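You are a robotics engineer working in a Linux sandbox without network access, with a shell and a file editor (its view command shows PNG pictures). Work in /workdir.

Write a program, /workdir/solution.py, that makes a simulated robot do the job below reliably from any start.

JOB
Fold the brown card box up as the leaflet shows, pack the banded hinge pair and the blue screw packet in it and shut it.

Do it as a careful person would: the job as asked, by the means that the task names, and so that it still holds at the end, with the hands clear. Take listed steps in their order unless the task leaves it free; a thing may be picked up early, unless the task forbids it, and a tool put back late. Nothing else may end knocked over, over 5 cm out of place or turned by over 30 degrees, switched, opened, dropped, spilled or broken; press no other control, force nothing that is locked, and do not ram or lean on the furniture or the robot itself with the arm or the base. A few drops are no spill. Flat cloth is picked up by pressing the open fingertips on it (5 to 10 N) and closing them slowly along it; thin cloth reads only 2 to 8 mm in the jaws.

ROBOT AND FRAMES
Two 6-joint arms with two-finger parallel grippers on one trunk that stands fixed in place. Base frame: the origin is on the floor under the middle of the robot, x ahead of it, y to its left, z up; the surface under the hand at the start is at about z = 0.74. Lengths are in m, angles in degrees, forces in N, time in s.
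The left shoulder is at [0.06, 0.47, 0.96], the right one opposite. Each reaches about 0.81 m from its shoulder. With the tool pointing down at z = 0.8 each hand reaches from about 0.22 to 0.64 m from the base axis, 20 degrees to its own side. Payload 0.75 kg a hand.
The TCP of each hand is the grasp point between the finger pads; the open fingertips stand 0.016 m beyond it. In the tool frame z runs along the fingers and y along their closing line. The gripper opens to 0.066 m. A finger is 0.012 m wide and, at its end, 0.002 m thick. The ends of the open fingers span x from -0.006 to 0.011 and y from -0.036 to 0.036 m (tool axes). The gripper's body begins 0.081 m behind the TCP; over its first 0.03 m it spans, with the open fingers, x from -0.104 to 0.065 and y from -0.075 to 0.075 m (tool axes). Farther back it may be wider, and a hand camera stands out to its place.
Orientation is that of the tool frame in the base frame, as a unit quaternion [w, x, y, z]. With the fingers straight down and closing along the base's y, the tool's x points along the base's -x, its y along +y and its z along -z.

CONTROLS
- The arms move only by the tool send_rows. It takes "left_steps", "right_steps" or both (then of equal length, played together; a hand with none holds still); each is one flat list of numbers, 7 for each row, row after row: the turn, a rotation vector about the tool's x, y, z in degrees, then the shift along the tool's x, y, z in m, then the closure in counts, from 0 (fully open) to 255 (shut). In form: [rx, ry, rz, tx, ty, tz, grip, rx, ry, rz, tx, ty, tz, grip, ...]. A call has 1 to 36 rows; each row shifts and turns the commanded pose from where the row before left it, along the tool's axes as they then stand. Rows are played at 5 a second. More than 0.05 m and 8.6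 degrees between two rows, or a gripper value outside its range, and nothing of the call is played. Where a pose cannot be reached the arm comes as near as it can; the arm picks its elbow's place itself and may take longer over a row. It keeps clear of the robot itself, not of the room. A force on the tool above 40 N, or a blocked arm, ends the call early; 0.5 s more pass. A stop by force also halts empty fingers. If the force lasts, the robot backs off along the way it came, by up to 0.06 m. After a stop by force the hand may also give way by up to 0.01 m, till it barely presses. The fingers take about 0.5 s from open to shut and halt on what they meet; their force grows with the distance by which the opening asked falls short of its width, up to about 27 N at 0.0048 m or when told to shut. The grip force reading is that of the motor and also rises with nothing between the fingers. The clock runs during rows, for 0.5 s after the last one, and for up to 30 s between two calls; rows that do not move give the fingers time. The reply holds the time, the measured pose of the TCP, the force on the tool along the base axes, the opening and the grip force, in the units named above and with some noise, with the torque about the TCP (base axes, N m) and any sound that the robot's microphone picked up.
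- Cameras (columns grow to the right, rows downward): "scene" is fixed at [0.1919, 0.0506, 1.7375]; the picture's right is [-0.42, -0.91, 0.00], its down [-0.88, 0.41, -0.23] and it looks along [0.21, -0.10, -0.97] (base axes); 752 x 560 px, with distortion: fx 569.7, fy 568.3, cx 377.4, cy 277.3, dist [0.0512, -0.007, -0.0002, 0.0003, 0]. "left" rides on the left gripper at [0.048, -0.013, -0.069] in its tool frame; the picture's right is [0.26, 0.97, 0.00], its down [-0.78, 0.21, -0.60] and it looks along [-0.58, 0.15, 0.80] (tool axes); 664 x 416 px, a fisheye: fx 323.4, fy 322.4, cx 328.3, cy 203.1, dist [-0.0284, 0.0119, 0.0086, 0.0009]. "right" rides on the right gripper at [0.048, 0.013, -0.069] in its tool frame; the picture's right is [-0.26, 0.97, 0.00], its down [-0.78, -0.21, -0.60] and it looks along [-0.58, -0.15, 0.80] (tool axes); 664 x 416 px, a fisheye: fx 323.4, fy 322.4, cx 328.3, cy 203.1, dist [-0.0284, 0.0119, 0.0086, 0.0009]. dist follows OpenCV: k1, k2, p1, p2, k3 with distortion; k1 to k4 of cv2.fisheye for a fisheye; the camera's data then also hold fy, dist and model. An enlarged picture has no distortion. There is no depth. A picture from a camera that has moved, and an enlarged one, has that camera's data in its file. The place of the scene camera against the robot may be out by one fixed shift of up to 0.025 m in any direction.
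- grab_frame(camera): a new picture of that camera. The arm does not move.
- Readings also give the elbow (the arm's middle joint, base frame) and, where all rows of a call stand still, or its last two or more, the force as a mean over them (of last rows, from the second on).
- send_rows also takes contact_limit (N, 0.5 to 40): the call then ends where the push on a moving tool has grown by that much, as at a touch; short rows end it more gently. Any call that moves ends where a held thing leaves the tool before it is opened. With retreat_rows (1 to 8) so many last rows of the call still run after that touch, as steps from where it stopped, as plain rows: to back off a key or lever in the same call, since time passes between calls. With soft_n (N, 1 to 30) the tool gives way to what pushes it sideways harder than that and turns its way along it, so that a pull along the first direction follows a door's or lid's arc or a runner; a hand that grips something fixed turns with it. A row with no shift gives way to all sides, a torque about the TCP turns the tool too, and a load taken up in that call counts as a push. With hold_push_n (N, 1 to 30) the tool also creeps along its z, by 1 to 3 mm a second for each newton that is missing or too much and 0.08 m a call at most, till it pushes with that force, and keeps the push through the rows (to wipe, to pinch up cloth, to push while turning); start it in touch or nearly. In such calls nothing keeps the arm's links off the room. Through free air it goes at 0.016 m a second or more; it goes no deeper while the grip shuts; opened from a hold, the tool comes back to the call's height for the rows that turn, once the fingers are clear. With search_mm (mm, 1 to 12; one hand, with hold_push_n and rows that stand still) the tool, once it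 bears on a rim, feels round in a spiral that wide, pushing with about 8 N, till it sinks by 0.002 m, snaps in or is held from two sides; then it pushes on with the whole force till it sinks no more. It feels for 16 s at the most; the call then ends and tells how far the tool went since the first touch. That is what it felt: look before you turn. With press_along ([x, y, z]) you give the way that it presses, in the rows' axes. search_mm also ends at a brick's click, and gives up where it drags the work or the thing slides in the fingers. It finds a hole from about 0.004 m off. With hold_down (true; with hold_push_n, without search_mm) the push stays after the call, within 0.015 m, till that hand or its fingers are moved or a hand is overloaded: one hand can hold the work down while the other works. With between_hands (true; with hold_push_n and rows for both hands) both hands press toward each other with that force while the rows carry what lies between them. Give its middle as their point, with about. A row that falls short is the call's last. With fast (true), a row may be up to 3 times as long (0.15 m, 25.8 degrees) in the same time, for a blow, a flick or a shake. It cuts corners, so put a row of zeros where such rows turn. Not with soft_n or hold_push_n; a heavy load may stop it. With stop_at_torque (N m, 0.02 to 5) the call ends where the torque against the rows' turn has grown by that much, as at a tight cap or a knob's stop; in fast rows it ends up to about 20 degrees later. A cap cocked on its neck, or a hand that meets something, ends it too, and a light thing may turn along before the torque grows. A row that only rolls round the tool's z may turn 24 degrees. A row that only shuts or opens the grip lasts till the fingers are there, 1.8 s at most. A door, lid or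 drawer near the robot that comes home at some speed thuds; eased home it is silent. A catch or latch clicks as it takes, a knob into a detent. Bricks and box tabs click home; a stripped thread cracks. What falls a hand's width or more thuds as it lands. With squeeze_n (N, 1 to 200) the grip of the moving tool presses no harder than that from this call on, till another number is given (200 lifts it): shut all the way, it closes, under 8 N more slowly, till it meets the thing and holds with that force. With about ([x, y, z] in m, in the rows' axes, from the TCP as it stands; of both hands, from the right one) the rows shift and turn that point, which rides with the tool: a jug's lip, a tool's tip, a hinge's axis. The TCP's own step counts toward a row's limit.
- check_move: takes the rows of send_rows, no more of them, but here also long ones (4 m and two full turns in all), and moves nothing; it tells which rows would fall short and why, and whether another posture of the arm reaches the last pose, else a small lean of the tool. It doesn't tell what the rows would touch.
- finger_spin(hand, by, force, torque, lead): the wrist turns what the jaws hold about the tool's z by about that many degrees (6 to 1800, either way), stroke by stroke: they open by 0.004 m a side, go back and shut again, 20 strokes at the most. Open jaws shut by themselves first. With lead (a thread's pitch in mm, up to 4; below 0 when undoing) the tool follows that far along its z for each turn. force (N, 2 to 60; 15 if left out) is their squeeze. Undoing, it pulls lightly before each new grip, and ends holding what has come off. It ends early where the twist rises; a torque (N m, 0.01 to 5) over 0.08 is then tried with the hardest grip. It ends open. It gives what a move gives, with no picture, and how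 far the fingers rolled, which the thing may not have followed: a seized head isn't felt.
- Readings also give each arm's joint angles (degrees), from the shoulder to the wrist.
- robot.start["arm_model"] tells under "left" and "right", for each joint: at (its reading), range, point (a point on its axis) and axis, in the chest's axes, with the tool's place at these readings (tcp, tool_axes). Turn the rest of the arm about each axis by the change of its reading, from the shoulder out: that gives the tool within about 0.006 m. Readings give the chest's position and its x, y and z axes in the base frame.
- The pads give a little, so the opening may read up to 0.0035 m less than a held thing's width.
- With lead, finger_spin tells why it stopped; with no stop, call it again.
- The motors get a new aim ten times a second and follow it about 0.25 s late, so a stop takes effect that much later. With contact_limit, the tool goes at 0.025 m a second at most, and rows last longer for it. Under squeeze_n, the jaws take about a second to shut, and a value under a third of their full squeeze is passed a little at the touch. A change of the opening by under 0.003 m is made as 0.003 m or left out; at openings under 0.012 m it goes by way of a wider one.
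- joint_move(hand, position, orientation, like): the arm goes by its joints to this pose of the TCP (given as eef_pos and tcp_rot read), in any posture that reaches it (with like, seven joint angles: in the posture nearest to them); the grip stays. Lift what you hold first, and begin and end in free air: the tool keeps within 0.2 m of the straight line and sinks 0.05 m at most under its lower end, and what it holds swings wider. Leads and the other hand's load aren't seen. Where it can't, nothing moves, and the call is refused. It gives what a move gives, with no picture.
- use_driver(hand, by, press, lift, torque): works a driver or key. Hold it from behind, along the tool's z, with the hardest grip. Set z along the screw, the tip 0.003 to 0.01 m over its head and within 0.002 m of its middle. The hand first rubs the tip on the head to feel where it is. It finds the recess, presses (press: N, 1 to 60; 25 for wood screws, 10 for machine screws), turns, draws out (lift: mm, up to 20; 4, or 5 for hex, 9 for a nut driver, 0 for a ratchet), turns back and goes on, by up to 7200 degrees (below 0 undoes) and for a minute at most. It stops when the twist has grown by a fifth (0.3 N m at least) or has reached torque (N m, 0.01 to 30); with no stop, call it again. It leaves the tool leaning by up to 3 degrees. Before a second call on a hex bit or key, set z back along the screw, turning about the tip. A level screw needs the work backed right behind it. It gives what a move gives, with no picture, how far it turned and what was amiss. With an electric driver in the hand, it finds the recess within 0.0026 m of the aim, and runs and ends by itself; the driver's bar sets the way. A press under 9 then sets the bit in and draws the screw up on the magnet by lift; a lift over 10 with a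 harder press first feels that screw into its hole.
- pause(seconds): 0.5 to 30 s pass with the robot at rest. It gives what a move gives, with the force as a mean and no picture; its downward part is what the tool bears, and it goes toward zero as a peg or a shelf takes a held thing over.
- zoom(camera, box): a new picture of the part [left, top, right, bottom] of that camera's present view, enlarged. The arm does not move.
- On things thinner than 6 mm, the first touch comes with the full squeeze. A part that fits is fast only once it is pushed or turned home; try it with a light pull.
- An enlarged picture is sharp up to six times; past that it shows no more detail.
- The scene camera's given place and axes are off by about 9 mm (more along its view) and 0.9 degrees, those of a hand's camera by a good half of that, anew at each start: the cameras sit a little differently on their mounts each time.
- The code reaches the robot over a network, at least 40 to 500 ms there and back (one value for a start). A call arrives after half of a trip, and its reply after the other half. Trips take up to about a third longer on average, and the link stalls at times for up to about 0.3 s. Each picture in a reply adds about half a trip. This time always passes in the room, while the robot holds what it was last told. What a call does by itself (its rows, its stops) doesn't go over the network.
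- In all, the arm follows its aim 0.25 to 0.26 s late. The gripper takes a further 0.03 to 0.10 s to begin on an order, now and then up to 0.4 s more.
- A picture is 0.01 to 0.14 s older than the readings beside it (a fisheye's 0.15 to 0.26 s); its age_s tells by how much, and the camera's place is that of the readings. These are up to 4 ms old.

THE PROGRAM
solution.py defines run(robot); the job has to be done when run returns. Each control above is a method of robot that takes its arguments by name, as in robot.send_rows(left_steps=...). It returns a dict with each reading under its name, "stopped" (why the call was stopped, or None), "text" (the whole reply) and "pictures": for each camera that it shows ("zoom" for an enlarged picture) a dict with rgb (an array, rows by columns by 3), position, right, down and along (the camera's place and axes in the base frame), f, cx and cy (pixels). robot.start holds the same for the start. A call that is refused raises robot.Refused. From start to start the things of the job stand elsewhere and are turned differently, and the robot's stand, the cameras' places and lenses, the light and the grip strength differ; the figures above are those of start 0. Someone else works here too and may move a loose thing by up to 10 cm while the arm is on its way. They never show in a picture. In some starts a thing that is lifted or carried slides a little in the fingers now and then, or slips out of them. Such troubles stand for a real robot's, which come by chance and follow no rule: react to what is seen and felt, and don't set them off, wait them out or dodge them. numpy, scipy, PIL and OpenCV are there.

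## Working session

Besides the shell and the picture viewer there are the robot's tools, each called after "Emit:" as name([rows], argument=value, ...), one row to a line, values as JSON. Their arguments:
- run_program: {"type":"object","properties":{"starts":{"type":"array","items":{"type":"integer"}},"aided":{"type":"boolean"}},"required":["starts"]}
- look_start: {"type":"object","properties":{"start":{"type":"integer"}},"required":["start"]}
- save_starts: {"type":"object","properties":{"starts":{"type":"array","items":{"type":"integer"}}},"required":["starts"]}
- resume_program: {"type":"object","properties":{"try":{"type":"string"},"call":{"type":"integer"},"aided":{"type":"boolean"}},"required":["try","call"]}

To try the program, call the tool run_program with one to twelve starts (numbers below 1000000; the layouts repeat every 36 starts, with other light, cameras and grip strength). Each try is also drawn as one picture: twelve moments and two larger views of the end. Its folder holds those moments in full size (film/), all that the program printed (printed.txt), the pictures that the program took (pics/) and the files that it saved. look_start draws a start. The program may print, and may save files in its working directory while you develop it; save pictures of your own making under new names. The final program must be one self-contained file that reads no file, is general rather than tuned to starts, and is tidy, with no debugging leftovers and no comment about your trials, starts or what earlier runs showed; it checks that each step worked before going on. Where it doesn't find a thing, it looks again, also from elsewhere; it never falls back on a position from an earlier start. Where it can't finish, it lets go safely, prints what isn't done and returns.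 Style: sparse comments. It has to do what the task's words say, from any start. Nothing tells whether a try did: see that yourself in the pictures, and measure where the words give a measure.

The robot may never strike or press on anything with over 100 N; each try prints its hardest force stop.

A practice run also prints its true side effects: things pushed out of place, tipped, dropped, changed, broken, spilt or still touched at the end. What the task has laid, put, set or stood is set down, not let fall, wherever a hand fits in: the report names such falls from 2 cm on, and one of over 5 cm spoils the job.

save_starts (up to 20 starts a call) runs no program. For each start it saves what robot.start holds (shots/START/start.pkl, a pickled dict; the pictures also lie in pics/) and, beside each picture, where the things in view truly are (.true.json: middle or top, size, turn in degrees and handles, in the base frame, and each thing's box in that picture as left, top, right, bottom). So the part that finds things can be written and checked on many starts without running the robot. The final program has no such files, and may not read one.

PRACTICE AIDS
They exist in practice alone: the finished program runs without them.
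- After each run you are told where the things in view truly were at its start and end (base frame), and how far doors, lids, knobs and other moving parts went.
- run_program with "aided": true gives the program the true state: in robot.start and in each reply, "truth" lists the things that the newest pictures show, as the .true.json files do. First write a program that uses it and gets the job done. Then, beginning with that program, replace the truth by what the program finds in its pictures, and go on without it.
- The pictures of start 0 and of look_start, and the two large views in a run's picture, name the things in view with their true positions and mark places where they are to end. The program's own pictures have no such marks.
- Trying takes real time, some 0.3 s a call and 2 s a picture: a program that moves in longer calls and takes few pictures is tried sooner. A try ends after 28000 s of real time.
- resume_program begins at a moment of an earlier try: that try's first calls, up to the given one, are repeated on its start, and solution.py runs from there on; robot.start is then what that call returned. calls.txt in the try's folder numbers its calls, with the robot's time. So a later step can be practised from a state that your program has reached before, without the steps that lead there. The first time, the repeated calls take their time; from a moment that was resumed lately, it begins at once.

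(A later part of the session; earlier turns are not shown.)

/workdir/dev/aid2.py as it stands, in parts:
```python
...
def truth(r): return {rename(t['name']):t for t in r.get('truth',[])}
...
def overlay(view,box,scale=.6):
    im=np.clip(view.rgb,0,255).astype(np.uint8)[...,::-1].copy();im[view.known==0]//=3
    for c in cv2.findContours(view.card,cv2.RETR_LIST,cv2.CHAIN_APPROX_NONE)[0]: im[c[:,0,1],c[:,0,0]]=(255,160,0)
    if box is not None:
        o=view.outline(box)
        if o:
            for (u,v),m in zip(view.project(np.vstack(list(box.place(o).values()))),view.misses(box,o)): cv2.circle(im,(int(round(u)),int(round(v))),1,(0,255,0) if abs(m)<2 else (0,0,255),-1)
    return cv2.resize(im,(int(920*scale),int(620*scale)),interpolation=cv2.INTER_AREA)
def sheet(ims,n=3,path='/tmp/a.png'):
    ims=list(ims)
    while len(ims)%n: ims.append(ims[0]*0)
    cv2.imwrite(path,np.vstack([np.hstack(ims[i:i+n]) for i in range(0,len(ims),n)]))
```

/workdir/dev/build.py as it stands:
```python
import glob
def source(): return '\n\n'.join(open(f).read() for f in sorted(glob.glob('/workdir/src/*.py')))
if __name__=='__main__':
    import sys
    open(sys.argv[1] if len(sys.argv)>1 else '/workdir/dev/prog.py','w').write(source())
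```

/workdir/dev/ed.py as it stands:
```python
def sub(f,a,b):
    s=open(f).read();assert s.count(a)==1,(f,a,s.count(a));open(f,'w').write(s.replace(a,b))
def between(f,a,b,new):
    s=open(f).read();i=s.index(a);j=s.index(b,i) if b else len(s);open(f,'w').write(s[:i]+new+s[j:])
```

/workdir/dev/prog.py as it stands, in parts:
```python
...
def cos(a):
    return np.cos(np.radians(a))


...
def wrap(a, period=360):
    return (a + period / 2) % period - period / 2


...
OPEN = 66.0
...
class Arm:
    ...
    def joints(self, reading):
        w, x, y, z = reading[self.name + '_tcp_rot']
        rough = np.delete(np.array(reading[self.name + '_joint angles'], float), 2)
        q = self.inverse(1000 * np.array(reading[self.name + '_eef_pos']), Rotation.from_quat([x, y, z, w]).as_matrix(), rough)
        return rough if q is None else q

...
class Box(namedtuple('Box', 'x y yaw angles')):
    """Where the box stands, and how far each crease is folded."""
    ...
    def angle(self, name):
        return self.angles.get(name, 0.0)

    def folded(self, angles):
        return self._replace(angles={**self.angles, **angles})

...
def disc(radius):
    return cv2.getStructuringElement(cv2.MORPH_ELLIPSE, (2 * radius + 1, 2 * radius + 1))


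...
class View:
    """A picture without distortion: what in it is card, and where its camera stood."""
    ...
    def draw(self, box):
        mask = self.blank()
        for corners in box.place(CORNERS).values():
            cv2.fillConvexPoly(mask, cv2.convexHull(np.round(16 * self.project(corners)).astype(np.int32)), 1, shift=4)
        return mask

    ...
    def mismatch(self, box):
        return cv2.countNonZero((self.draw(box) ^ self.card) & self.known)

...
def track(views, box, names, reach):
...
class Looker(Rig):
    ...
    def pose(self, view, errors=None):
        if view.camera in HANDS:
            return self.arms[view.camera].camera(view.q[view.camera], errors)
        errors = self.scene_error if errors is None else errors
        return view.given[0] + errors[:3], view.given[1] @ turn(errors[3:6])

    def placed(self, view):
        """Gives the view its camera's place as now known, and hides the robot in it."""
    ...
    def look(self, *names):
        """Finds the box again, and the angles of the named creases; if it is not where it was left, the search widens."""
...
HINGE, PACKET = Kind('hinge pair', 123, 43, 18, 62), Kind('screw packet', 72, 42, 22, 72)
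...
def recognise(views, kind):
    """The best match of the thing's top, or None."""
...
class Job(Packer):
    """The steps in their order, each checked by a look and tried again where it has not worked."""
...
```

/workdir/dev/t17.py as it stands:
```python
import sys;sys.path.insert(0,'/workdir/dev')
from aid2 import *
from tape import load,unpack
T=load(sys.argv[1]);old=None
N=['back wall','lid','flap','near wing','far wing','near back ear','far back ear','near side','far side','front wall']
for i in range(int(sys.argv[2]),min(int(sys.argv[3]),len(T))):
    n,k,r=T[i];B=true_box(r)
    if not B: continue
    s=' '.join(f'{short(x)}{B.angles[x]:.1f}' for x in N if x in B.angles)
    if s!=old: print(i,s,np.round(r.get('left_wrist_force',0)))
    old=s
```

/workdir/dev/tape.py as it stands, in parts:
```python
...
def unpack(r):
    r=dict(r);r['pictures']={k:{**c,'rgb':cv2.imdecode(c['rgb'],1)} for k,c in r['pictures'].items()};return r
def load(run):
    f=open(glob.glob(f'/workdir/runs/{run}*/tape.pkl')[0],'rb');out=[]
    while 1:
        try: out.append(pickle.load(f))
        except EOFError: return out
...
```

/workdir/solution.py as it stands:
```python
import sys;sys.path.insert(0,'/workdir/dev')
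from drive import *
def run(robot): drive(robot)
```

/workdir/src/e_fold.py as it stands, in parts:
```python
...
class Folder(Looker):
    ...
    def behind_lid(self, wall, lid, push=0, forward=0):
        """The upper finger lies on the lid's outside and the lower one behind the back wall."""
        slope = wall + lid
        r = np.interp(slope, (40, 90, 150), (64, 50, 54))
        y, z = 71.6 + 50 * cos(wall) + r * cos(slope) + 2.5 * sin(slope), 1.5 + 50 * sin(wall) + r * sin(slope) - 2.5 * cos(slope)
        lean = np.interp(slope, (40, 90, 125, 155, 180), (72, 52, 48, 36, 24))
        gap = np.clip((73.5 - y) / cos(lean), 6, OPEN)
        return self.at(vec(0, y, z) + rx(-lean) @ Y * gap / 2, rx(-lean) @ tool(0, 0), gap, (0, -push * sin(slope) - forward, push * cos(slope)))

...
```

```bash
cd /workdir; cat runs/036_start25/solution.py | head -60; grep -n "def " dev/m2.py dev/m1.py; sed -n '/def lid_over/,$p' dev/m2.py | head -90
```

```text
import sys;sys.path.insert(0,'/workdir/dev')
from m2 import *
def run(robot):
    c=Count(robot);b=Job(c,OFF25);h='left';on=[c.stage is None]
    def go(n):
        on[0]|=n==c.stage
        if on[0]: print('##',n,c.n)
        return on[0]
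    if go('flap'): b.park('left','right');b.place((400,60));b.raise_panel(h,'lid flap',(0,254.5),(0,1),tool(0,0),41.2,0,0,0);b.unhold(h);b.place((405,60))
    if go('wing1'): b.raise_panel(h,'left lid wing',(-82.3,202),(-1,0),tool(-90,0),42,46,165,15);b.place((385,60))
    if go('wing2'): b.raise_panel(h,'right lid wing',(82.3,202),(1,0),tool(-90,0),42,46,165,15);b.place((375,65))
    if go('lid'): b.park(h);b.hold('right',(0,36),tool(90,20),30,14);b.look();b.lid_up();b.unhold('right');b.look()
    if go('over'): b.corner();b.lid_over();b.look()
    if go('tuck'):
        b.look();b.tuck();b.wait(5);w=b.arms[h].way._replace(force=np.zeros(3));b.move(h,w._replace(tip=w.tip+vec(0,25,40)),speed=6);b.say('free');b.park('left','right');b.wait(10);b.say('end');b.wait(30);b.say('end');b.snap(110)
dev/m2.py:8:    def __init__(s,robot,off):
dev/m2.py:13:    def look(s):
dev/m2.py:17:    def at(s,p,R,gap=None,force=(0,0,0)):
dev/m2.py:19:    def snap(s,half=110):
dev/m2.py:22:    def park(s,*hs):
dev/m2.py:24:    def hold(s,h,p,R,gap=OPEN,force=20,z=CARD):
dev/m2.py:28:    def unhold(s,h):
dev/m2.py:30:    def drag(s,h,c,yaw):
dev/m2.py:34:    def place(s,c,yaw=0):
dev/m2.py:36:    def straddle(s,crease,out,R0):
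dev/m2.py:38:        def way(lean,gap,back,z=CARD,push=18):
dev/m2.py:41:    def lift_edge(s,h,P,L):
dev/m2.py:43:        def level(lean,gap=g,z=0,push=24,pull=0):
dev/m2.py:57:    def let_go(s,h,P,lean,back):
dev/m2.py:61:    def close_in(s,h,P,L,start,back):
dev/m2.py:67:    def stroke(s,h,P,L,start):
dev/m2.py:78:    def press(s,h,P,L,start,back,top,hold):
dev/m2.py:81:        def arc(t,push=18):
dev/m2.py:86:    def raise_panel(s,h,name,crease,out,R0,L,back,top,hold):
dev/m2.py:93:    def ear(s,sx,ey,hold=12,top=158):
dev/m2.py:95:        def P(t,gap,z=30):
dev/m2.py:103:    def scoop(s,start):
dev/m2.py:105:        def P(r,a): return s.at(vec(0,-71.6-r*cos(a),1.5+r*sin(a))+Q@Y*OPEN/2,Q@tool(0,0),OPEN)
dev/m2.py:111:    def roll(s,x=-20):
dev/m2.py:113:        def P(y,z,lean,gap,force=(0,0,0)):
dev/m2.py:115:        def B(fw,wt,iw,d=28,f=0):
dev/m2.py:129:    def lid_up(s):
dev/m2.py:131:        def H(bw,lid,b,gap,t=16):
dev/m2.py:136:    def corner(s):
dev/m2.py:138:        def P(y,z): return s.at((0,y,z),tool(90,50),50)
dev/m2.py:140:    def lid_way(s,bw,lid,f=0,back=0):
dev/m2.py:144:    def lid_over(s):
dev/m2.py:151:    def tuck(s):
dev/m2.py:153:        def F(e,b,f=0,t=27):
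dev/m1.py:5:def sind(a): return np.sin(np.radians(a))
dev/m1.py:6:def cosd(a): return np.cos(np.radians(a))
dev/m1.py:8:    def __init__(s,robot,off):
dev/m1.py:10:    def look(s):
dev/m1.py:12:    def tbox(s):
dev/m1.py:18:    def W(s,p,R,w=None,F=(0,0,0),shut=False):
dev/m1.py:21:    def swing(s,**goals):
dev/m1.py:28:    def say(s,tag,*hs):
dev/m1.py:32:    def wait(s,t): s.last=s.r.pause(seconds=t)
dev/m1.py:33:    def snap(s,tag=''):
dev/m1.py:35:    def strokes(s,h,c,u,L,R0,n,top=52,hold=0):
dev/m1.py:38:        def P(phi,w,back=0.5,z=3,**k):
dev/m1.py:53:    def hold(s,h,p,R,w=66,F=22):
dev/m1.py:56:    def unhold(s,h):
dev/m1.py:58:    def park(s,*hs):
dev/m1.py:60:    def flatten(s,sx):
dev/m1.py:62:        def P(x,z,F=(0,0,0)): return s.W((sx*(86.5+x-33),y,z+2),R,66,F)
dev/m1.py:68:    def ear(s,sx,ey,wend=11):
dev/m1.py:70:        def P(x,y,w=66,z=z): return s.W((sx*(86.5+x+w/2),ey*(68.2+y),z),R,w)
dev/m1.py:75:    def slide(s,h,p,R,c,yaw,F=10):
    def lid_over(s):
        h='left';bw,lid=s.angle['back wall'],s.angle['lid'];W=s.lid_way;w=W(bw-3,lid-8);assert bw>25
        s.swing(left=w._replace(tip=w.tip+vec(0,125,75)));s.move(h,w._replace(tip=w.tip+vec(0,100,35)),w,speed=12);s.say('under',h)
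        s.move(h,*[W(bw+(90-bw)*t,lid+8*t,2) for t in np.linspace(0,1,6)],speed=7,spin=3);s.say('wall up',h)
        for ls in((20,30),(38,45),(50,56)): s.move(h,*[W(91,l,5,2) for l in ls],speed=4,spin=3,squeeze_n=12);s.say(f'lid {ls[-1]}',h)
        w=s.arms['right'].way._replace(force=np.zeros(3));s.move('right',w._replace(tip=w.tip+vec(0,-40,25)),speed=8)
        s.move(h,W(91,63,5,2),speed=3);s.say('lid 63',h);s.snap(110)
    def tuck(s):
        h='right';b0=s.angle['lid flap']
        def F(e,b,f=0,t=27):
            k=b-e;p=vec(0,71.6-132.9*cos(e)-t*cos(k)-4.5*sin(k),51.6+132.9*sin(e)-t*sin(k)+4.5*cos(k));return s.at(p,tool(90,50),50,(0,f,0))
        e=180-s.angle['lid']-s.angle['back wall'];w=F(e,b0-15)
        s.move(h,w._replace(tip=w.tip+vec(0,-35,5)),w,speed=8);s.settle(h)
        for eb in(((e,b0,1),(e,b0+15,3),(26,85,5)),((25,97,6),(24,107,6))):
            s.move(h,*[F(*x) for x in eb],speed=3);s.say(f'flap {eb[-1]}',h,'left')
        s.snap(110);s.look()
        s.play({h:s.arms[h].line([F(19,106,6,26),F(15,104,6,25)],rows=5),'left':s.arms['left'].line([s.lid_way(91,74,5,4)],rows=10)});s.say('in',h,'left');s.snap(110)
        s.move('left',s.lid_way(91,78,7,2),speed=3);s.say('follow','left')
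        w=s.arms[h].way._replace(force=np.zeros(3));s.move(h,w._replace(tip=w.tip+vec(0,-25,6)),speed=6);s.say('off',h)
        s.move('left',s.lid_way(91,90,14),speed=3,spin=2);s.say('shut','left')
```

View /workdir/runs/051_start0/film.png

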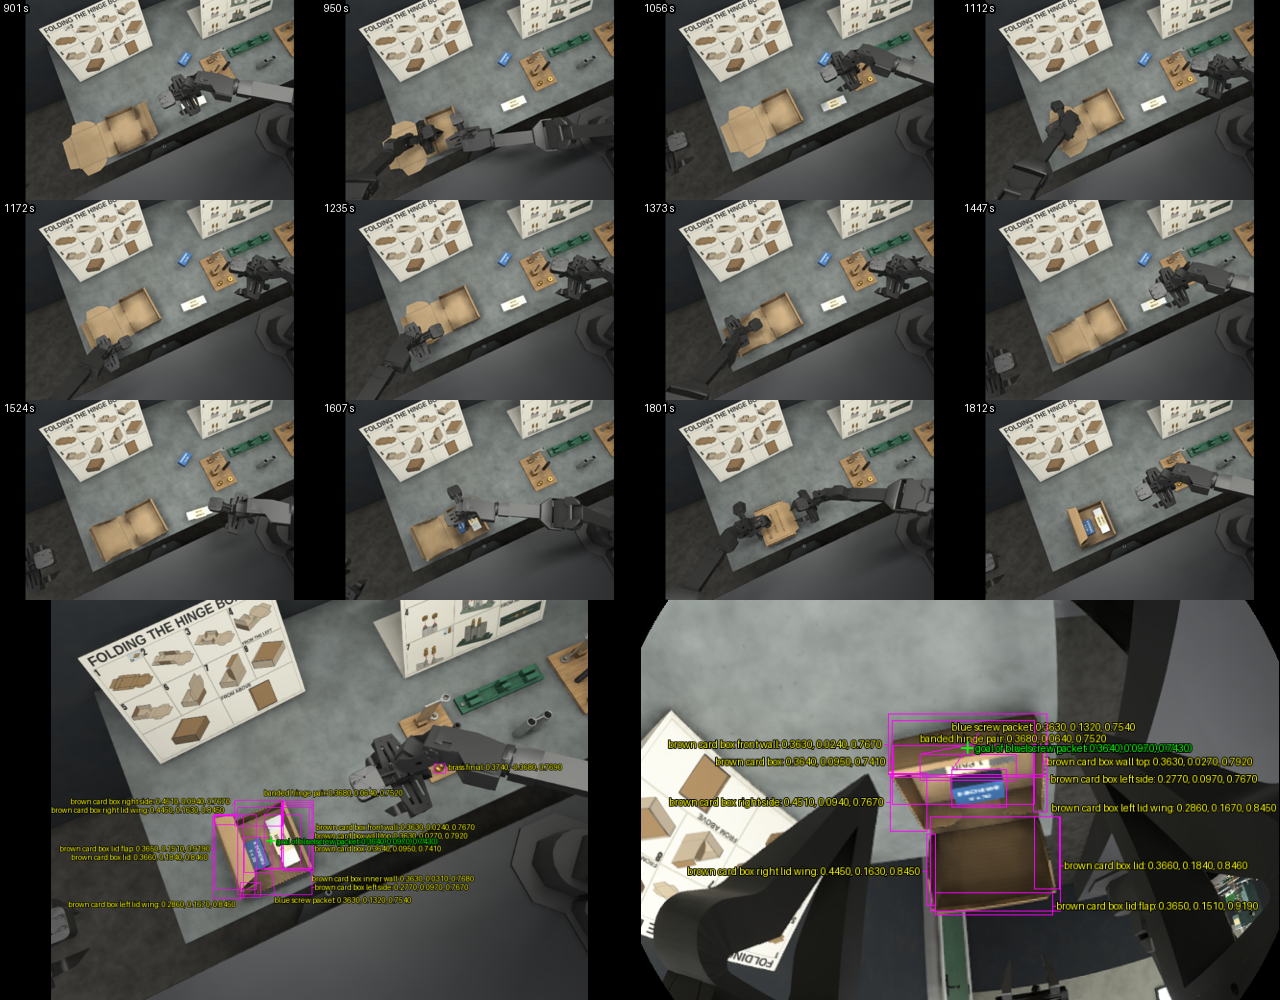

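```bash
cd /workdir; grep -H -E "^(FIND|MAP|SPOT)" runs/0{37,38,39,40}*/log.txt | cut -c6-130 | head -70; grep -A3 "^CAL" runs/040*/log.txt | cut -c1-200
```

```text
040_start0/log.txt:MAP 53 hinge [ 333.5 -203.    88. ] [-3.5  3. ] 0 z749 tilt0
040_start0/log.txt:MAP 53 screw [ 563.  -267.5  122. ] [-7.   3.5] 0 z751 tilt0
040_start11/log.txt:MAP 56 hinge [371.  -27.5 106. ] [2.  2.5] 1 z749 tilt0
040_start11/log.txt:MAP 56 screw [584. -59.  92.] [0. 3.] 1 z751 tilt0
040_start11/log.txt:FIND 58 hinge [371. -32. 104.] [ 2. -2.] -1 z749 tilt0
040_start11/log.txt:SPOT [ 372 -330   90] clear 16
040_start11/log.txt:FIND 71 hinge [ 372.5 -326.    90. ] [3.5 2. ] -1 z749 tilt0
040_start12/log.txt:MAP 53 hinge [ 387.5 -149.   160. ] [-2.5  2. ] -2 z749 tilt0
040_start12/log.txt:MAP 53 screw [603.5  37.   88. ] [-2.5  0. ] 1 z751 tilt0
040_start27/log.txt:MAP 55 hinge [359.  -12.5 118. ] [5.  1.5] -2 z749 tilt0
040_start27/log.txt:MAP 55 screw [513.5 -74.   32. ] [2.5 1. ] 3 z751 tilt0
040_start27/log.txt:FIND 57 screw [507.5 -80.   28. ] [-3.5 -5. ] -1 z751 tilt0
040_start27/log.txt:SPOT [ 548 -242   28] clear 8
040_start27/log.txt:FIND 77 screw [600.5 -54.5  30. ] [-2.5 -4.5] 0 z751 tilt0
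040_start27/log.txt:FIND 79 hinge [356. -17. 122.] [ 2. -3.] 2 z749 tilt0
runs/040_start0/log.txt:CAL [0.99, 0.98, 1.0, 0.99, 1.0, 0.63, 0.98, 0.99, 0.92, 0.94, 0.97, 1.0, 0.95, 1.0, 0.97, 1.0, 0.94, 0.98, 0.97] [-6.6  0.3  0.8] 
runs/040_start0/log.txt- [-0.8 -0.1  0.2  2.   1.8 -1.  -0.6  1.8 -2.1 -0.1 -0.2 -0.4 -0.2] 
runs/040_start0/log.txt- [ 0.8  0.1  0.4 -2.4  1.  -0.6  4.  -5.2  3.7  0.1 -0.4 -0.   0.1] 
runs/040_start0/log.txt- [ 11.8 -11.   -8.8   0.4   0.1  -0.5  -0.1]
--
runs/040_start11/log.txt:CAL [1.0, 0.88, 0.98, 0.88, 0.99, 0.97, 0.89, 0.91, 0.95, 0.98, 0.98, 0.98, 0.98, 0.89, 0.99, 0.99, 0.9, 0.97, 0.97] [ 0.6  0.2 -0.1] 
runs/040_start11/log.txt- [ 1.4 -0.3  0.3 -3.9 -0.8  3.5  4.6 -0.1  4.   0.   0.6  0.2 -0.1] 
runs/040_start11/log.txt- [ 0.2 -0.4  0.5  0.4 -2.   0.8  2.6 -2.3  5.6 -0.3  0.2  0.  -0.8] 
runs/040_start11/log.txt- [-8.6 -3.6  3.3 -0.   0.   0.  -0.3]
--
runs/040_start12/log.txt:CAL [1.0, 1.0, 1.0, 0.99, 0.99, 0.99, 1.0, 0.96, 0.98, 0.98, 0.99, 1.0, 1.0, 0.98, 0.98, 1.0, 0.99, 0.97, 1.0] [-0.3 -1.1 -0.5] 
runs/040_start12/log.txt- [ 0.5 -0.  -0.  -1.4 -0.1 -2.3 -5.3 -2.3  2.9  0.1  0.1  0.1 -0.3] 
runs/040_start12/log.txt- [-0.2  0.  -0.1 -0.2  1.1  2.4  4.9 -3.  -6.4 -0.  -0.3 -0.2 -0.3] 
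runs/040_start12/log.txt- [10.   6.7  6.1  0.4 -1.   0.1 -0.1]
--
runs/040_start27/log.txt:CAL [1.0, 0.97, 0.98, 0.96, 0.99, 0.94, 1.0, 1.0, 0.99, 0.99, 0.92, 0.89, 0.9, 0.98, 0.94, 0.87, 0.99, 0.99, 0.94] [ 4.8 -0.5  0.1] 
runs/040_start27/log.txt- [-0.2  0.1 -0.3  0.7 -0.7  1.8 -2.2  7.3  2.3 -0.6  0.  -0.1 -0. ] 
runs/040_start27/log.txt- [ 0.1  0.3  0.1 -1.2 -0.7  1.3 -2.1 -0.7  2.2 -0.5 -0.4 -0.1 -0.4] 
runs/040_start27/log.txt- [ 0.8 -2.8 -8.2 -0.3 -0.2 -0.3 -0. ]grep: runs/037*/log.txt: No such file or directory
```

```bash
cd /workdir; python - <<'E'
import sys;sys.path.insert(0,'dev')
from ed import *
sub('src/e_fold.py',"gap = np.clip((73.5 - y) / cos(lean), 6, OPEN)","gap = np.clip((np.interp(slope, (80, 110, 152, 165), (73.5, 105, 90, 73.5)) - y) / cos(lean), 6, OPEN)")
E
python dev/build.py; echo "shut@051_start0 631" > dev/resume.txt; cat solution.py; nproc
```

```text
import sys;sys.path.insert(0,'/workdir/dev')
from drive import *
def run(robot): drive(robot)
2
```

Emit:
resume_program(try="051_start0", call=631, aided=true)

```text
start 0: the program ran to its end; ended at 1702 s after 22 calls; force stops 0; side effects: none; picture: runs/052_start0/film.png
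truly, at the start (base frame, m): brown card box middle [0.42, 0.078, 0.741], turned 34.0 degrees; banded hinge pair middle [0.337, -0.206, 0.749], turned 88.0 degrees; brown card box inside top [0.419, 0.079, 0.743], turned 34.0 degrees; blue screw packet middle [0.57, -0.271, 0.751], turned -58.0 degrees; brown card box back wall middle [0.365, 0.158, 0.741], turned to -0.0 degrees (shut 90.0, open 0.0); brown card box left back ear middle [0.273, 0.095, 0.741], turned to 0.0 degrees (shut 90.0, open 0.0); brown card box left side middle [0.327, 0.015, 0.741], turned to 0.0 degrees (shut 90.0, open 0.0); steel rod middle [0.437, -0.368, 0.809], turned -90.0 degrees; brown card box lid middle [0.314, 0.234, 0.741], turned to -0.0 degrees (shut 90.0, open 0.0); brown card box left lid wing middle [0.229, 0.179, 0.741], turned to 0.0 degrees (shut 90.0, open 0.0); brown card box front wall middle [0.474, -0.002, 0.741], turned to -0.0 degrees (shut 90.0, open 0.0); brown card box right back ear middle [0.458, 0.22, 0.741], turned to 0.0 degrees (shut 90.0, open 0.0); brown card box left front ear middle [0.382, -0.065, 0.741], turned to -0.0 degrees (shut 90.0, open 0.0); brown card box right side middle [0.512, 0.141, 0.741], turned to -0.0 degrees (shut 90.0, open 0.0); brass finial middle [0.374, -0.368, 0.769], turned -90.0 degrees; brown card box wall top middle [0.49, -0.025, 0.741], turned to -0.0 degrees (shut 90.0, open 0.0)
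truly, at the end (base frame, m): brown card box middle [0.343, 0.095, 0.741], turned 0.0 degrees; banded hinge pair middle [0.277, -0.209, 0.749], turned 86.0 degrees; brown card box inside top [0.343, 0.097, 0.743], turned 0.0 degrees; brown card box wall top middle [0.343, 0.027, 0.792], turned to 79.2 degrees (shut 90.0, open 0.0); brown card box front wall middle [0.343, 0.024, 0.767], turned to 89.5 degrees (shut 90.0, open 0.0); brown card box inner wall middle [0.343, 0.031, 0.768], turned to 99.9 degrees (shut 90.0, open 0.0); brown card box lid flap middle [0.343, 0.035, 0.766], turned to 85.3 degrees (shut 90.0, open 0.0); steel rod middle [0.437, -0.368, 0.809], turned -90.0 degrees; brass finial middle [0.374, -0.368, 0.769], turned -90.0 degrees; brown card box lid middle [0.343, 0.102, 0.789], turned to 94.4 degrees (shut 90.0, open 0.0); brown card box left lid wing middle [0.263, 0.1, 0.77], turned to 96.3 degrees (shut 90.0, open 0.0); brown card box left side middle [0.256, 0.096, 0.767], turned to 89.6 degrees (shut 90.0, open 0.0); brown card box right lid wing middle [0.422, 0.1, 0.77], turned to 99.0 degrees (shut 90.0, open 0.0); brown card box right side middle [0.43, 0.095, 0.767], turned to 89.6 degrees (shut 90.0, open 0.0); lugged wing middle [0.505, -0.404, 0.805], turned 90.0 degrees; brown card box back wall middle [0.343, 0.168, 0.767], turned to 87.7 degrees (shut 90.0, open 0.0)
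truly, parts that move: brown card box back wall turns from 90 (shut) to 0 (open) degrees: -0 at the start, -0.2 to 90.5 on the way, 87.7 at the end; brown card box left back ear turns from 90 (shut) to 0 (open) degrees: 0 at the start, 0 to 90.1 on the way, 89.7 at the end; brown card box left side turns from 90 (shut) to 0 (open) degrees: 0 at the start, 0 to 89.6 on the way, 89.6 at the end; brown card box lid turns from 90 (shut) to 0 (open) degrees: -0 at the start, -1.3 to 94.4 on the way, 94.4 at the end; brown card box left lid wing turns from 90 (shut) to 0 (open) degrees: 0 at the start, 0 to 161.4 on the way, 96.3 at the end; brown card box front wall turns from 90 (shut) to 0 (open) degrees: -0 at the start, -0 to 89.6 on the way, 89.5 at the end; brown card box right back ear turns from 90 (shut) to 0 (open) degrees: 0 at the start, 0 to 90.1 on the way, 89.7 at the end; brown card box left front ear turns from 90 (shut) to 0 (open) degrees: -0 at the start, -0 to -0 on the way, -0 at the end
DONE shut t1701
```

```bash
cd /workdir; cat runs/052_start0/log.txt | cut -c1-200; python dev/t17.py 052 631 702
```

```text
## shut 631 t1621
632 lid_over/sw |r e[-6,-4,-14] F[3,4,-2] w50/0 |l e[-1,-1,-3] F[3,0,0] w66/0 bw28 lid-1 @350,32,2.7
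633 lid_over/mo |r e[2,2,2] F[-1,-1,2] w50/0 wt79 @351,34,3.3
634 lid_over/mo |r e[-1,-2,-2] F[-3,-3,1] w50/0 @345,91,-0.7
635 lid_over/sw |l e[1,0,0] F[-3,-2,2] w7/0 @345,92,-0.7
636 lid_over/mo |l e[0,0,0] F[-2,0,2] w7/0 bw32 @345,93,-0.9
637 lid_over/mo |l e[1,1,0] F[-3,4,2] w49/0 bw90 lid9 @345,93,-0.7
638 lid_over/mo |l e[0,1,0] F[-4,5,3] w65/0 lid55 @345,92,-1.1
639 lid_over/mo |r e[-1,-1,-3] F[2,4,-2] w50/0 @346,91,-0.9
640 lid_over/mo |l e[1,0,0] F[-3,3,4] w66/0 lid61 @346,91,-1.1
641 tuck/mo |r e[0,-1,-2] F[-2,-4,1] w50/0 @346,90,-0.9
642 tuck/mo |r e[1,4,6] F[-1,-6,1] w50/0 lid66 flap106 @346,94,-0.4
643 tuck/tu |r e[0,7,5] F[0,-3,1] w50/0 |l e[2,0,1] F[-4,6,6] w66/1 lid73 flap116 @347,94,-0.2
644 tuck/mo |l e[2,2,0] F[-1,5,7] w66/0 bw86 lid81 flap113 @347,94,-0.4
645 tuck/mo |r e[-1,0,0] F[3,2,-2] w50/0 flap93 @346,93,-0.6
646 tuck/mo |l e[-3,5,-3] F[1,0,4] w63/2 ns90 lid94 fs90 flap85 @343,95,-0.4
648 tuck/mo |l e[2,1,0] F[3,-3,-3] w63/0 @343,95,-0.2
649 tuck/mo |r e[0,1,2] F[3,3,-3] w50/0 @343,95,-0.2
650 look/st |l e[-1,0,0] F[4,1,-1] w66/0 |r e[2,2,4] F[2,2,0] w66/0 @343,95,-0.3
LOOK 653 t1701 [ 0.4 -0.4 -0.4] bw88+0 lid94+34 BAD agree 0.95
631 bw28.5 lid-1.3 flap57.6 nw96.7 fw99.5 nbe88.9 fbe89.5 ns88.7 fs88.7 fw89.5 [-1. -0. -0.]
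633 bw28.6 lid-1.3 flap57.6 nw96.7 fw99.5 nbe88.9 fbe89.5 ns88.7 fs88.7 fw89.5 [ 2. -0.  1.]
634 bw29.5 lid-1.3 flap57.6 nw96.7 fw99.5 nbe88.9 fbe89.5 ns88.7 fs88.7 fw89.5 [ 2.  0. -0.]
636 bw31.9 lid-0.5 flap57.6 nw96.7 fw99.5 nbe88.9 fbe89.5 ns88.7 fs88.7 fw89.5 [-2.  0.  2.]
637 bw90.5 lid8.9 flap57.6 nw96.7 fw99.5 nbe90.0 fbe90.0 ns88.7 fs88.7 fw89.5 [-3.  4.  2.]
638 bw90.5 lid55.0 flap57.6 nw96.7 fw99.5 nbe90.1 fbe90.1 ns88.7 fs88.7 fw89.6 [-4.  5.  3.]
639 bw90.5 lid54.5 flap57.6 nw96.7 fw99.5 nbe90.1 fbe90.1 ns88.7 fs88.7 fw89.5 [-2.  3.  2.]
640 bw90.5 lid60.9 flap57.6 nw96.7 fw99.5 nbe90.1 fbe90.1 ns88.7 fs88.7 fw89.5 [-3.  3.  4.]
641 bw90.5 lid61.2 flap57.6 nw96.7 fw99.5 nbe90.1 fbe90.1 ns88.7 fs88.7 fw89.5 [-2.  3.  2.]
642 bw88.5 lid66.3 flap106.3 nw96.7 fw99.5 nbe90.1 fbe90.1 ns88.7 fs88.7 fw89.5 [-2.  4.  4.]
643 bw89.4 lid72.9 flap116.1 nw96.7 fw99.5 nbe90.1 fbe90.1 ns88.7 fs88.7 fw89.5 [-4.  6.  6.]
644 bw86.4 lid80.9 flap113.1 nw96.6 fw99.5 nbe89.3 fbe89.3 ns88.7 fs88.7 fw89.5 [-1.  5.  7.]
645 bw86.6 lid82.5 flap92.8 nw96.6 fw99.4 nbe89.3 fbe89.3 ns88.7 fs88.7 fw89.5 [-2.  3.  3.]
646 bw87.7 lid94.4 flap85.4 nw96.4 fw99.0 nbe89.8 fbe89.8 ns89.6 fs89.6 fw89.5 [1. 0. 4.]
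647 bw87.7 lid94.4 flap85.4 nw96.3 fw99.0 nbe89.8 fbe89.8 ns89.6 fs89.6 fw89.5 [-0.  2.  7.]
648 bw87.7 lid94.4 flap85.3 nw96.3 fw99.0 nbe89.7 fbe89.7 ns89.6 fs89.6 fw89.5 [ 3. -3. -3.]
650 lid94.4 flap85.3 nw96.3 fw99.0 ns89.6 fs89.6 fw89.5 [ 4.  1. -1.]
```

View /workdir/runs/052_start0/film.png

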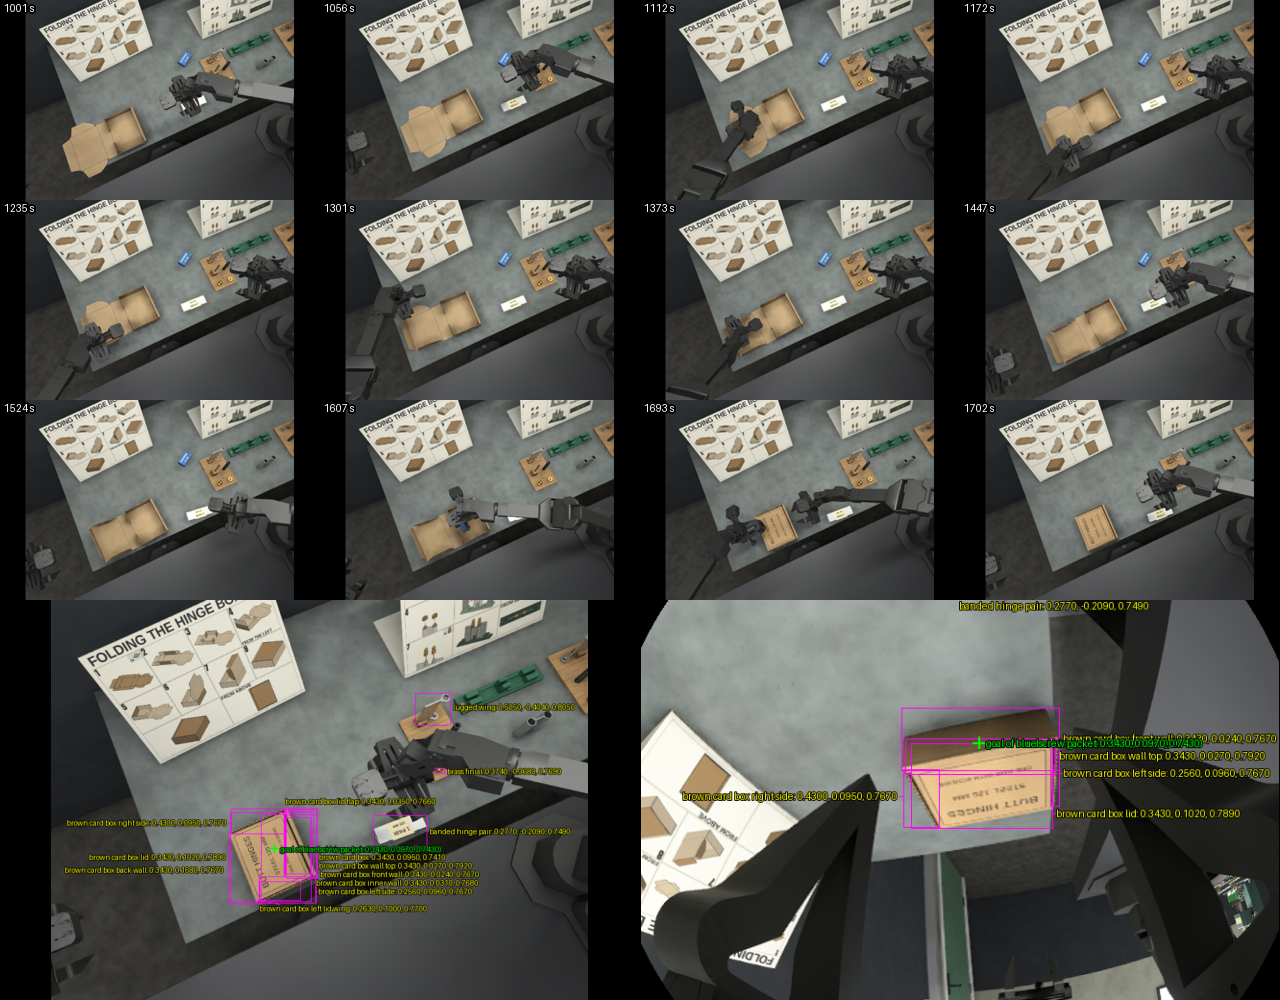

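```bash
cd /workdir; grep -h "BAD" runs/04*/log.txt runs/05*/log.txt | cut -c1-150; cat > dev/off2.py <<'E'
"""Offline: rebuilds the views of a logged look."""
import sys,glob,pickle;sys.path.insert(0,'/workdir/dev')
from aid2 import *
from tape import load,unpack
_T={}
def job(run):
    j=Job.__new__(Job);f=sorted(glob.glob(f'/workdir/runs/{run}*/state_*.pkl'));d=pickle.load(open([x for x in f if 'get_ready' not in x][0],'rb'));j.__dict__.update(d);return j
def tape(run):
    if run not in _T: _T.clear();_T[run]=load(run)
    return _T[run]
def view(j,run,n):
    T=tape(run);name,k,r=T[n];r=unpack(r);m=n
    while 'left_eef_pos' not in T[m][2]: m-=1
    pic=r['pictures']['zoom' if name=='zoom' else k['camera']]
    return j.placed(View(pic,k['camera'],{h:a.joints(T[m][2]) for h,a in j.arms.items()}))
def looks(run): return pickle.load(open(glob.glob(f'/workdir/runs/{run}*/looks.pkl')[0],'rb'))
def views(j,run,n): return [view(j,run,i) for i in (n-2,n-1,n)]
E
cat > dev/t18.py <<'E'
from off2 import *
run=sys.argv[1];j=job(run);ims=[]
for n,b,names,T in looks(run):
    if n in map(int,sys.argv[2:]):
        V=views(j,run,n);B=track(V,Box(*b),names,60);T=Box(*T)
        print(n,[(x,round(B.angle(x)),round(T.angle(x))) for x in names],[v.mismatch(B) for v in V],[v.mismatch(T) for v in V])
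        for x in names: print(x,[[v.mismatch(T.folded({x:a})) for a in range(0,130,10)] for v in V])
        ims+=[overlay(v,T,.55) for v in V]
sheet(ims)
E
cd dev; python t18.py 051 $(grep BAD ../runs/051_start0/log.txt | awk '{print $2}' | head -3)
```

```text
LOOK 362 t962 [ 0.2 -0.6 -0.5] fw50-21 wt3+32 iw16+54 BAD agree 0.73
LOOK 483 t1278 [ 1.6 -0.4 -0.3] nw97+33 BAD agree 0.68
LOOK 508 t1325 [ 0.8 -0.7 -1. ] fw19-17 BAD agree 0.90
LOOK 656 t1689 [ 0.8 -0.8 -0.4] bw69-19 lid34+0 BAD agree 0.88
LOOK 679 t1741 [ 0.7 -0.1 -0.4] bw64-14 lid35-1 BAD agree 0.91
LOOK 701 t1811 [ 0.4 -0.1 -0.9] bw74-20 lid50-3 flap55+35 BAD agree 0.81
LOOK 653 t1701 [ 0.4 -0.4 -0.4] bw88+0 lid94+34 BAD agree 0.95
483 [('near wing', 130, 97)] [4946, 10123, 11233] [5430, 10213, 10530]
near wing [[11417, 11296, 10911, 10394, 9709, 8863, 7897, 6816, 5678, 5434, 5420, 5409, 5321], [13211, 13299, 13284, 13189, 12986, 12689, 12291, 11807, 11253, 10635, 10024, 9984, 9974], [11068, 11101, 11112, 11108, 11081, 11027, 10954, 10868, 10755, 10633, 10484, 10472, 10469]]
508 [('far wing', 2, 19)] [2074, 9718, 10200] [3842, 10371, 10313]
far wing [[3968, 3793, 3851, 4003, 4321, 4771, 5373, 6115, 6971, 7977, 9117, 9720, 9750], [10147, 10326, 10386, 10408, 10338, 10183, 10016, 9893, 9653, 9288, 8957, 9321, 9358], [10333, 10281, 10320, 10394, 10461, 10540, 10626, 10694, 10742, 10789, 10810, 10803, 10807]]
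656 [('back wall', 49, 69), ('lid', 34, 34)] [12048, 2324, 13240] [30910, 4299, 16184]
back wall [[46558, 42991, 38867, 32203, 23016, 12012, 23797, 31250, 34022, 36293, 37319, 41130, 44383], [21304, 16000, 14879, 10433, 5082, 2183, 3556, 4372, 4544, 4511, 5786, 7072, 8556], [18440, 16825, 15271, 13883, 13207, 12653, 14221, 16427, 18817, 21728, 24789, 27366, 27929]]
lid [[19454, 12821, 21861, 30660, 31142, 31203, 30960, 30570, 30127, 29701, 29421, 29415, 29407], [2677, 3675, 4332, 4395, 4118, 4021, 5533, 6984, 8407, 9894, 11408, 11899, 11899], [14220, 14064, 13468, 15426, 17344, 19588, 21991, 24319, 26303, 26365, 26083, 26043, 26050]]
```

View /tmp/a.png

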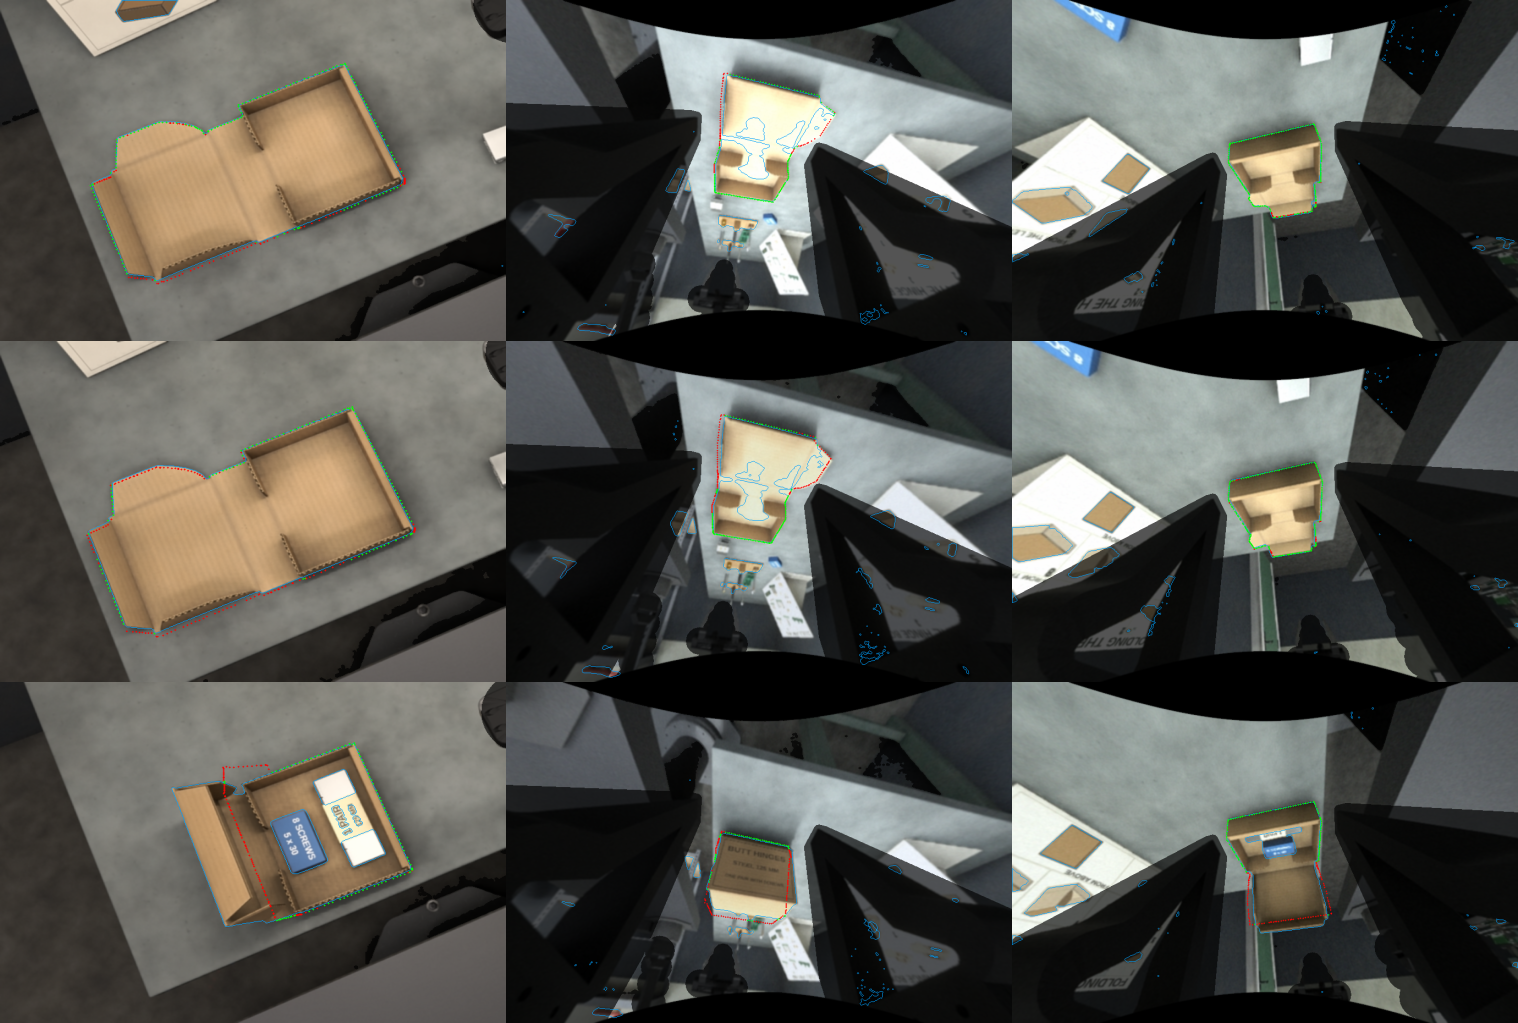

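```bash
cd /workdir/dev; cat > t19.py <<'E'
from off2 import *
import prog
j=job('051');V=views(j,'051',508);T=Box(*[x for x in looks('051') if x[0]==508][0][3])
v=V[1];m=cv2.erode(v.draw(T),disc(3))&(1-v.card)&v.known;P=v.rgb[m>0];print(len(P),np.percentile(P,[5,25,50,75,95],axis=0),np.percentile(v.warm[m>0],[5,50,95]))
m=(1-cv2.dilate(v.draw(T),disc(6)))&cv2.dilate(v.draw(T),disc(30))&v.known;P=v.rgb[m>0];print(len(P),np.percentile(P,[5,25,50,75,95],axis=0),np.percentile(v.warm[m>0],[5,50,95]))
NAMES={HINGE:'banded hinge pair',PACKET:'blue screw packet'}
for run,L in(('051',[(577,HINGE),(591,HINGE),(608,HINGE),(614,PACKET),(631,PACKET)]),('040_start11',[(58,HINGE),(71,HINGE)]),('040_start27',[(57,PACKET),(77,PACKET),(79,HINGE)])):
    j=job(run)
    for n,k in L:
        v=view(j,run,n);t=truth(tape(run)[n][2])[NAMES[k]];c=1000*np.array(t['centre']);o=[]
        for f in(1,.75,.5):
            old=prog.vote;prog.vote=lambda V,h,t:old(V,h*f,t);it=recognise([v],k);prog.vote=old
            o.append(np.r_[np.array(it[1:3])-c[:2]-j.bias[:2],wrap(it.yaw-t['yaw'],180)])
        print(run,n,k.name,(c-v.pose[0]).round(),*o)
E
python t19.py
```

```text
6452 [[157.9 160.9 157.9]
 [228.7 229.7 199.7]
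 [230.4 231.  201.9]
 [231.5 232.3 205.3]
 [233.  233.8 212.2]] [0.  0.1 0.1]
20012 [[ 67.6  72.6  73.2]
 [147.8 157.9 159.2]
 [167.4 179.  180.4]
 [174.8 186.8 188.3]
 [183.5 196.  197.2]] [-0. -0.  0.]
051 577 hinge pair [ 128.   85. -240.] [-1.4 -4.8 -2. ] [ 1.6 -1.8  0. ] [ 3.1 -0.3  0. ]
051 591 hinge pair [ 120.   98. -239.] [-1.4 -5.8  1. ] [ 1.6 -2.8  1. ] [3.1 0.2 1. ]
051 608 hinge pair [ 161.   -1. -233.] [2.6 0.2 1. ] [5.6 0.2 1. ] [10.1 -1.3  1. ]
051 614 screw packet [ 156.   30. -238.] [-4.9 -2.8  2. ] [ 1.1 -1.3  0. ] [5.6 0.2 0. ]
051 631 screw packet [ 174.    4. -222.] [ 0.6 -0.8  0. ] [ 5.1 -0.8  0. ] [11.1 -0.8  0. ]
040_start11 58 hinge pair [ 109.   96. -239.] [ 1.4 -2.2 -1. ] [ 2.9  0.8 -1. ] [ 4.4  3.8 -1. ]
040_start11 71 hinge pair [ 143.   32. -241.] [ 2.9  1.8 -1. ] [ 4.4  1.8 -1. ] [ 7.4  3.3 -1. ]
040_start27 57 screw packet [ 122.   59. -242.] [-8.3 -4.5 -1. ] [-5.3 -3.   1. ] [-2.3 -1.5 -1. ]
040_start27 77 screw packet [ 146.   63. -227.] [-7.3 -4.   0. ] [-4.3 -2.5  0. ] [3.2 0.5 0. ]
040_start27 79 hinge pair [ 102.   91. -248.] [-2.8 -2.5  2. ] [ 0.2 -2.5  0. ] [0.2 2.  0. ]
```

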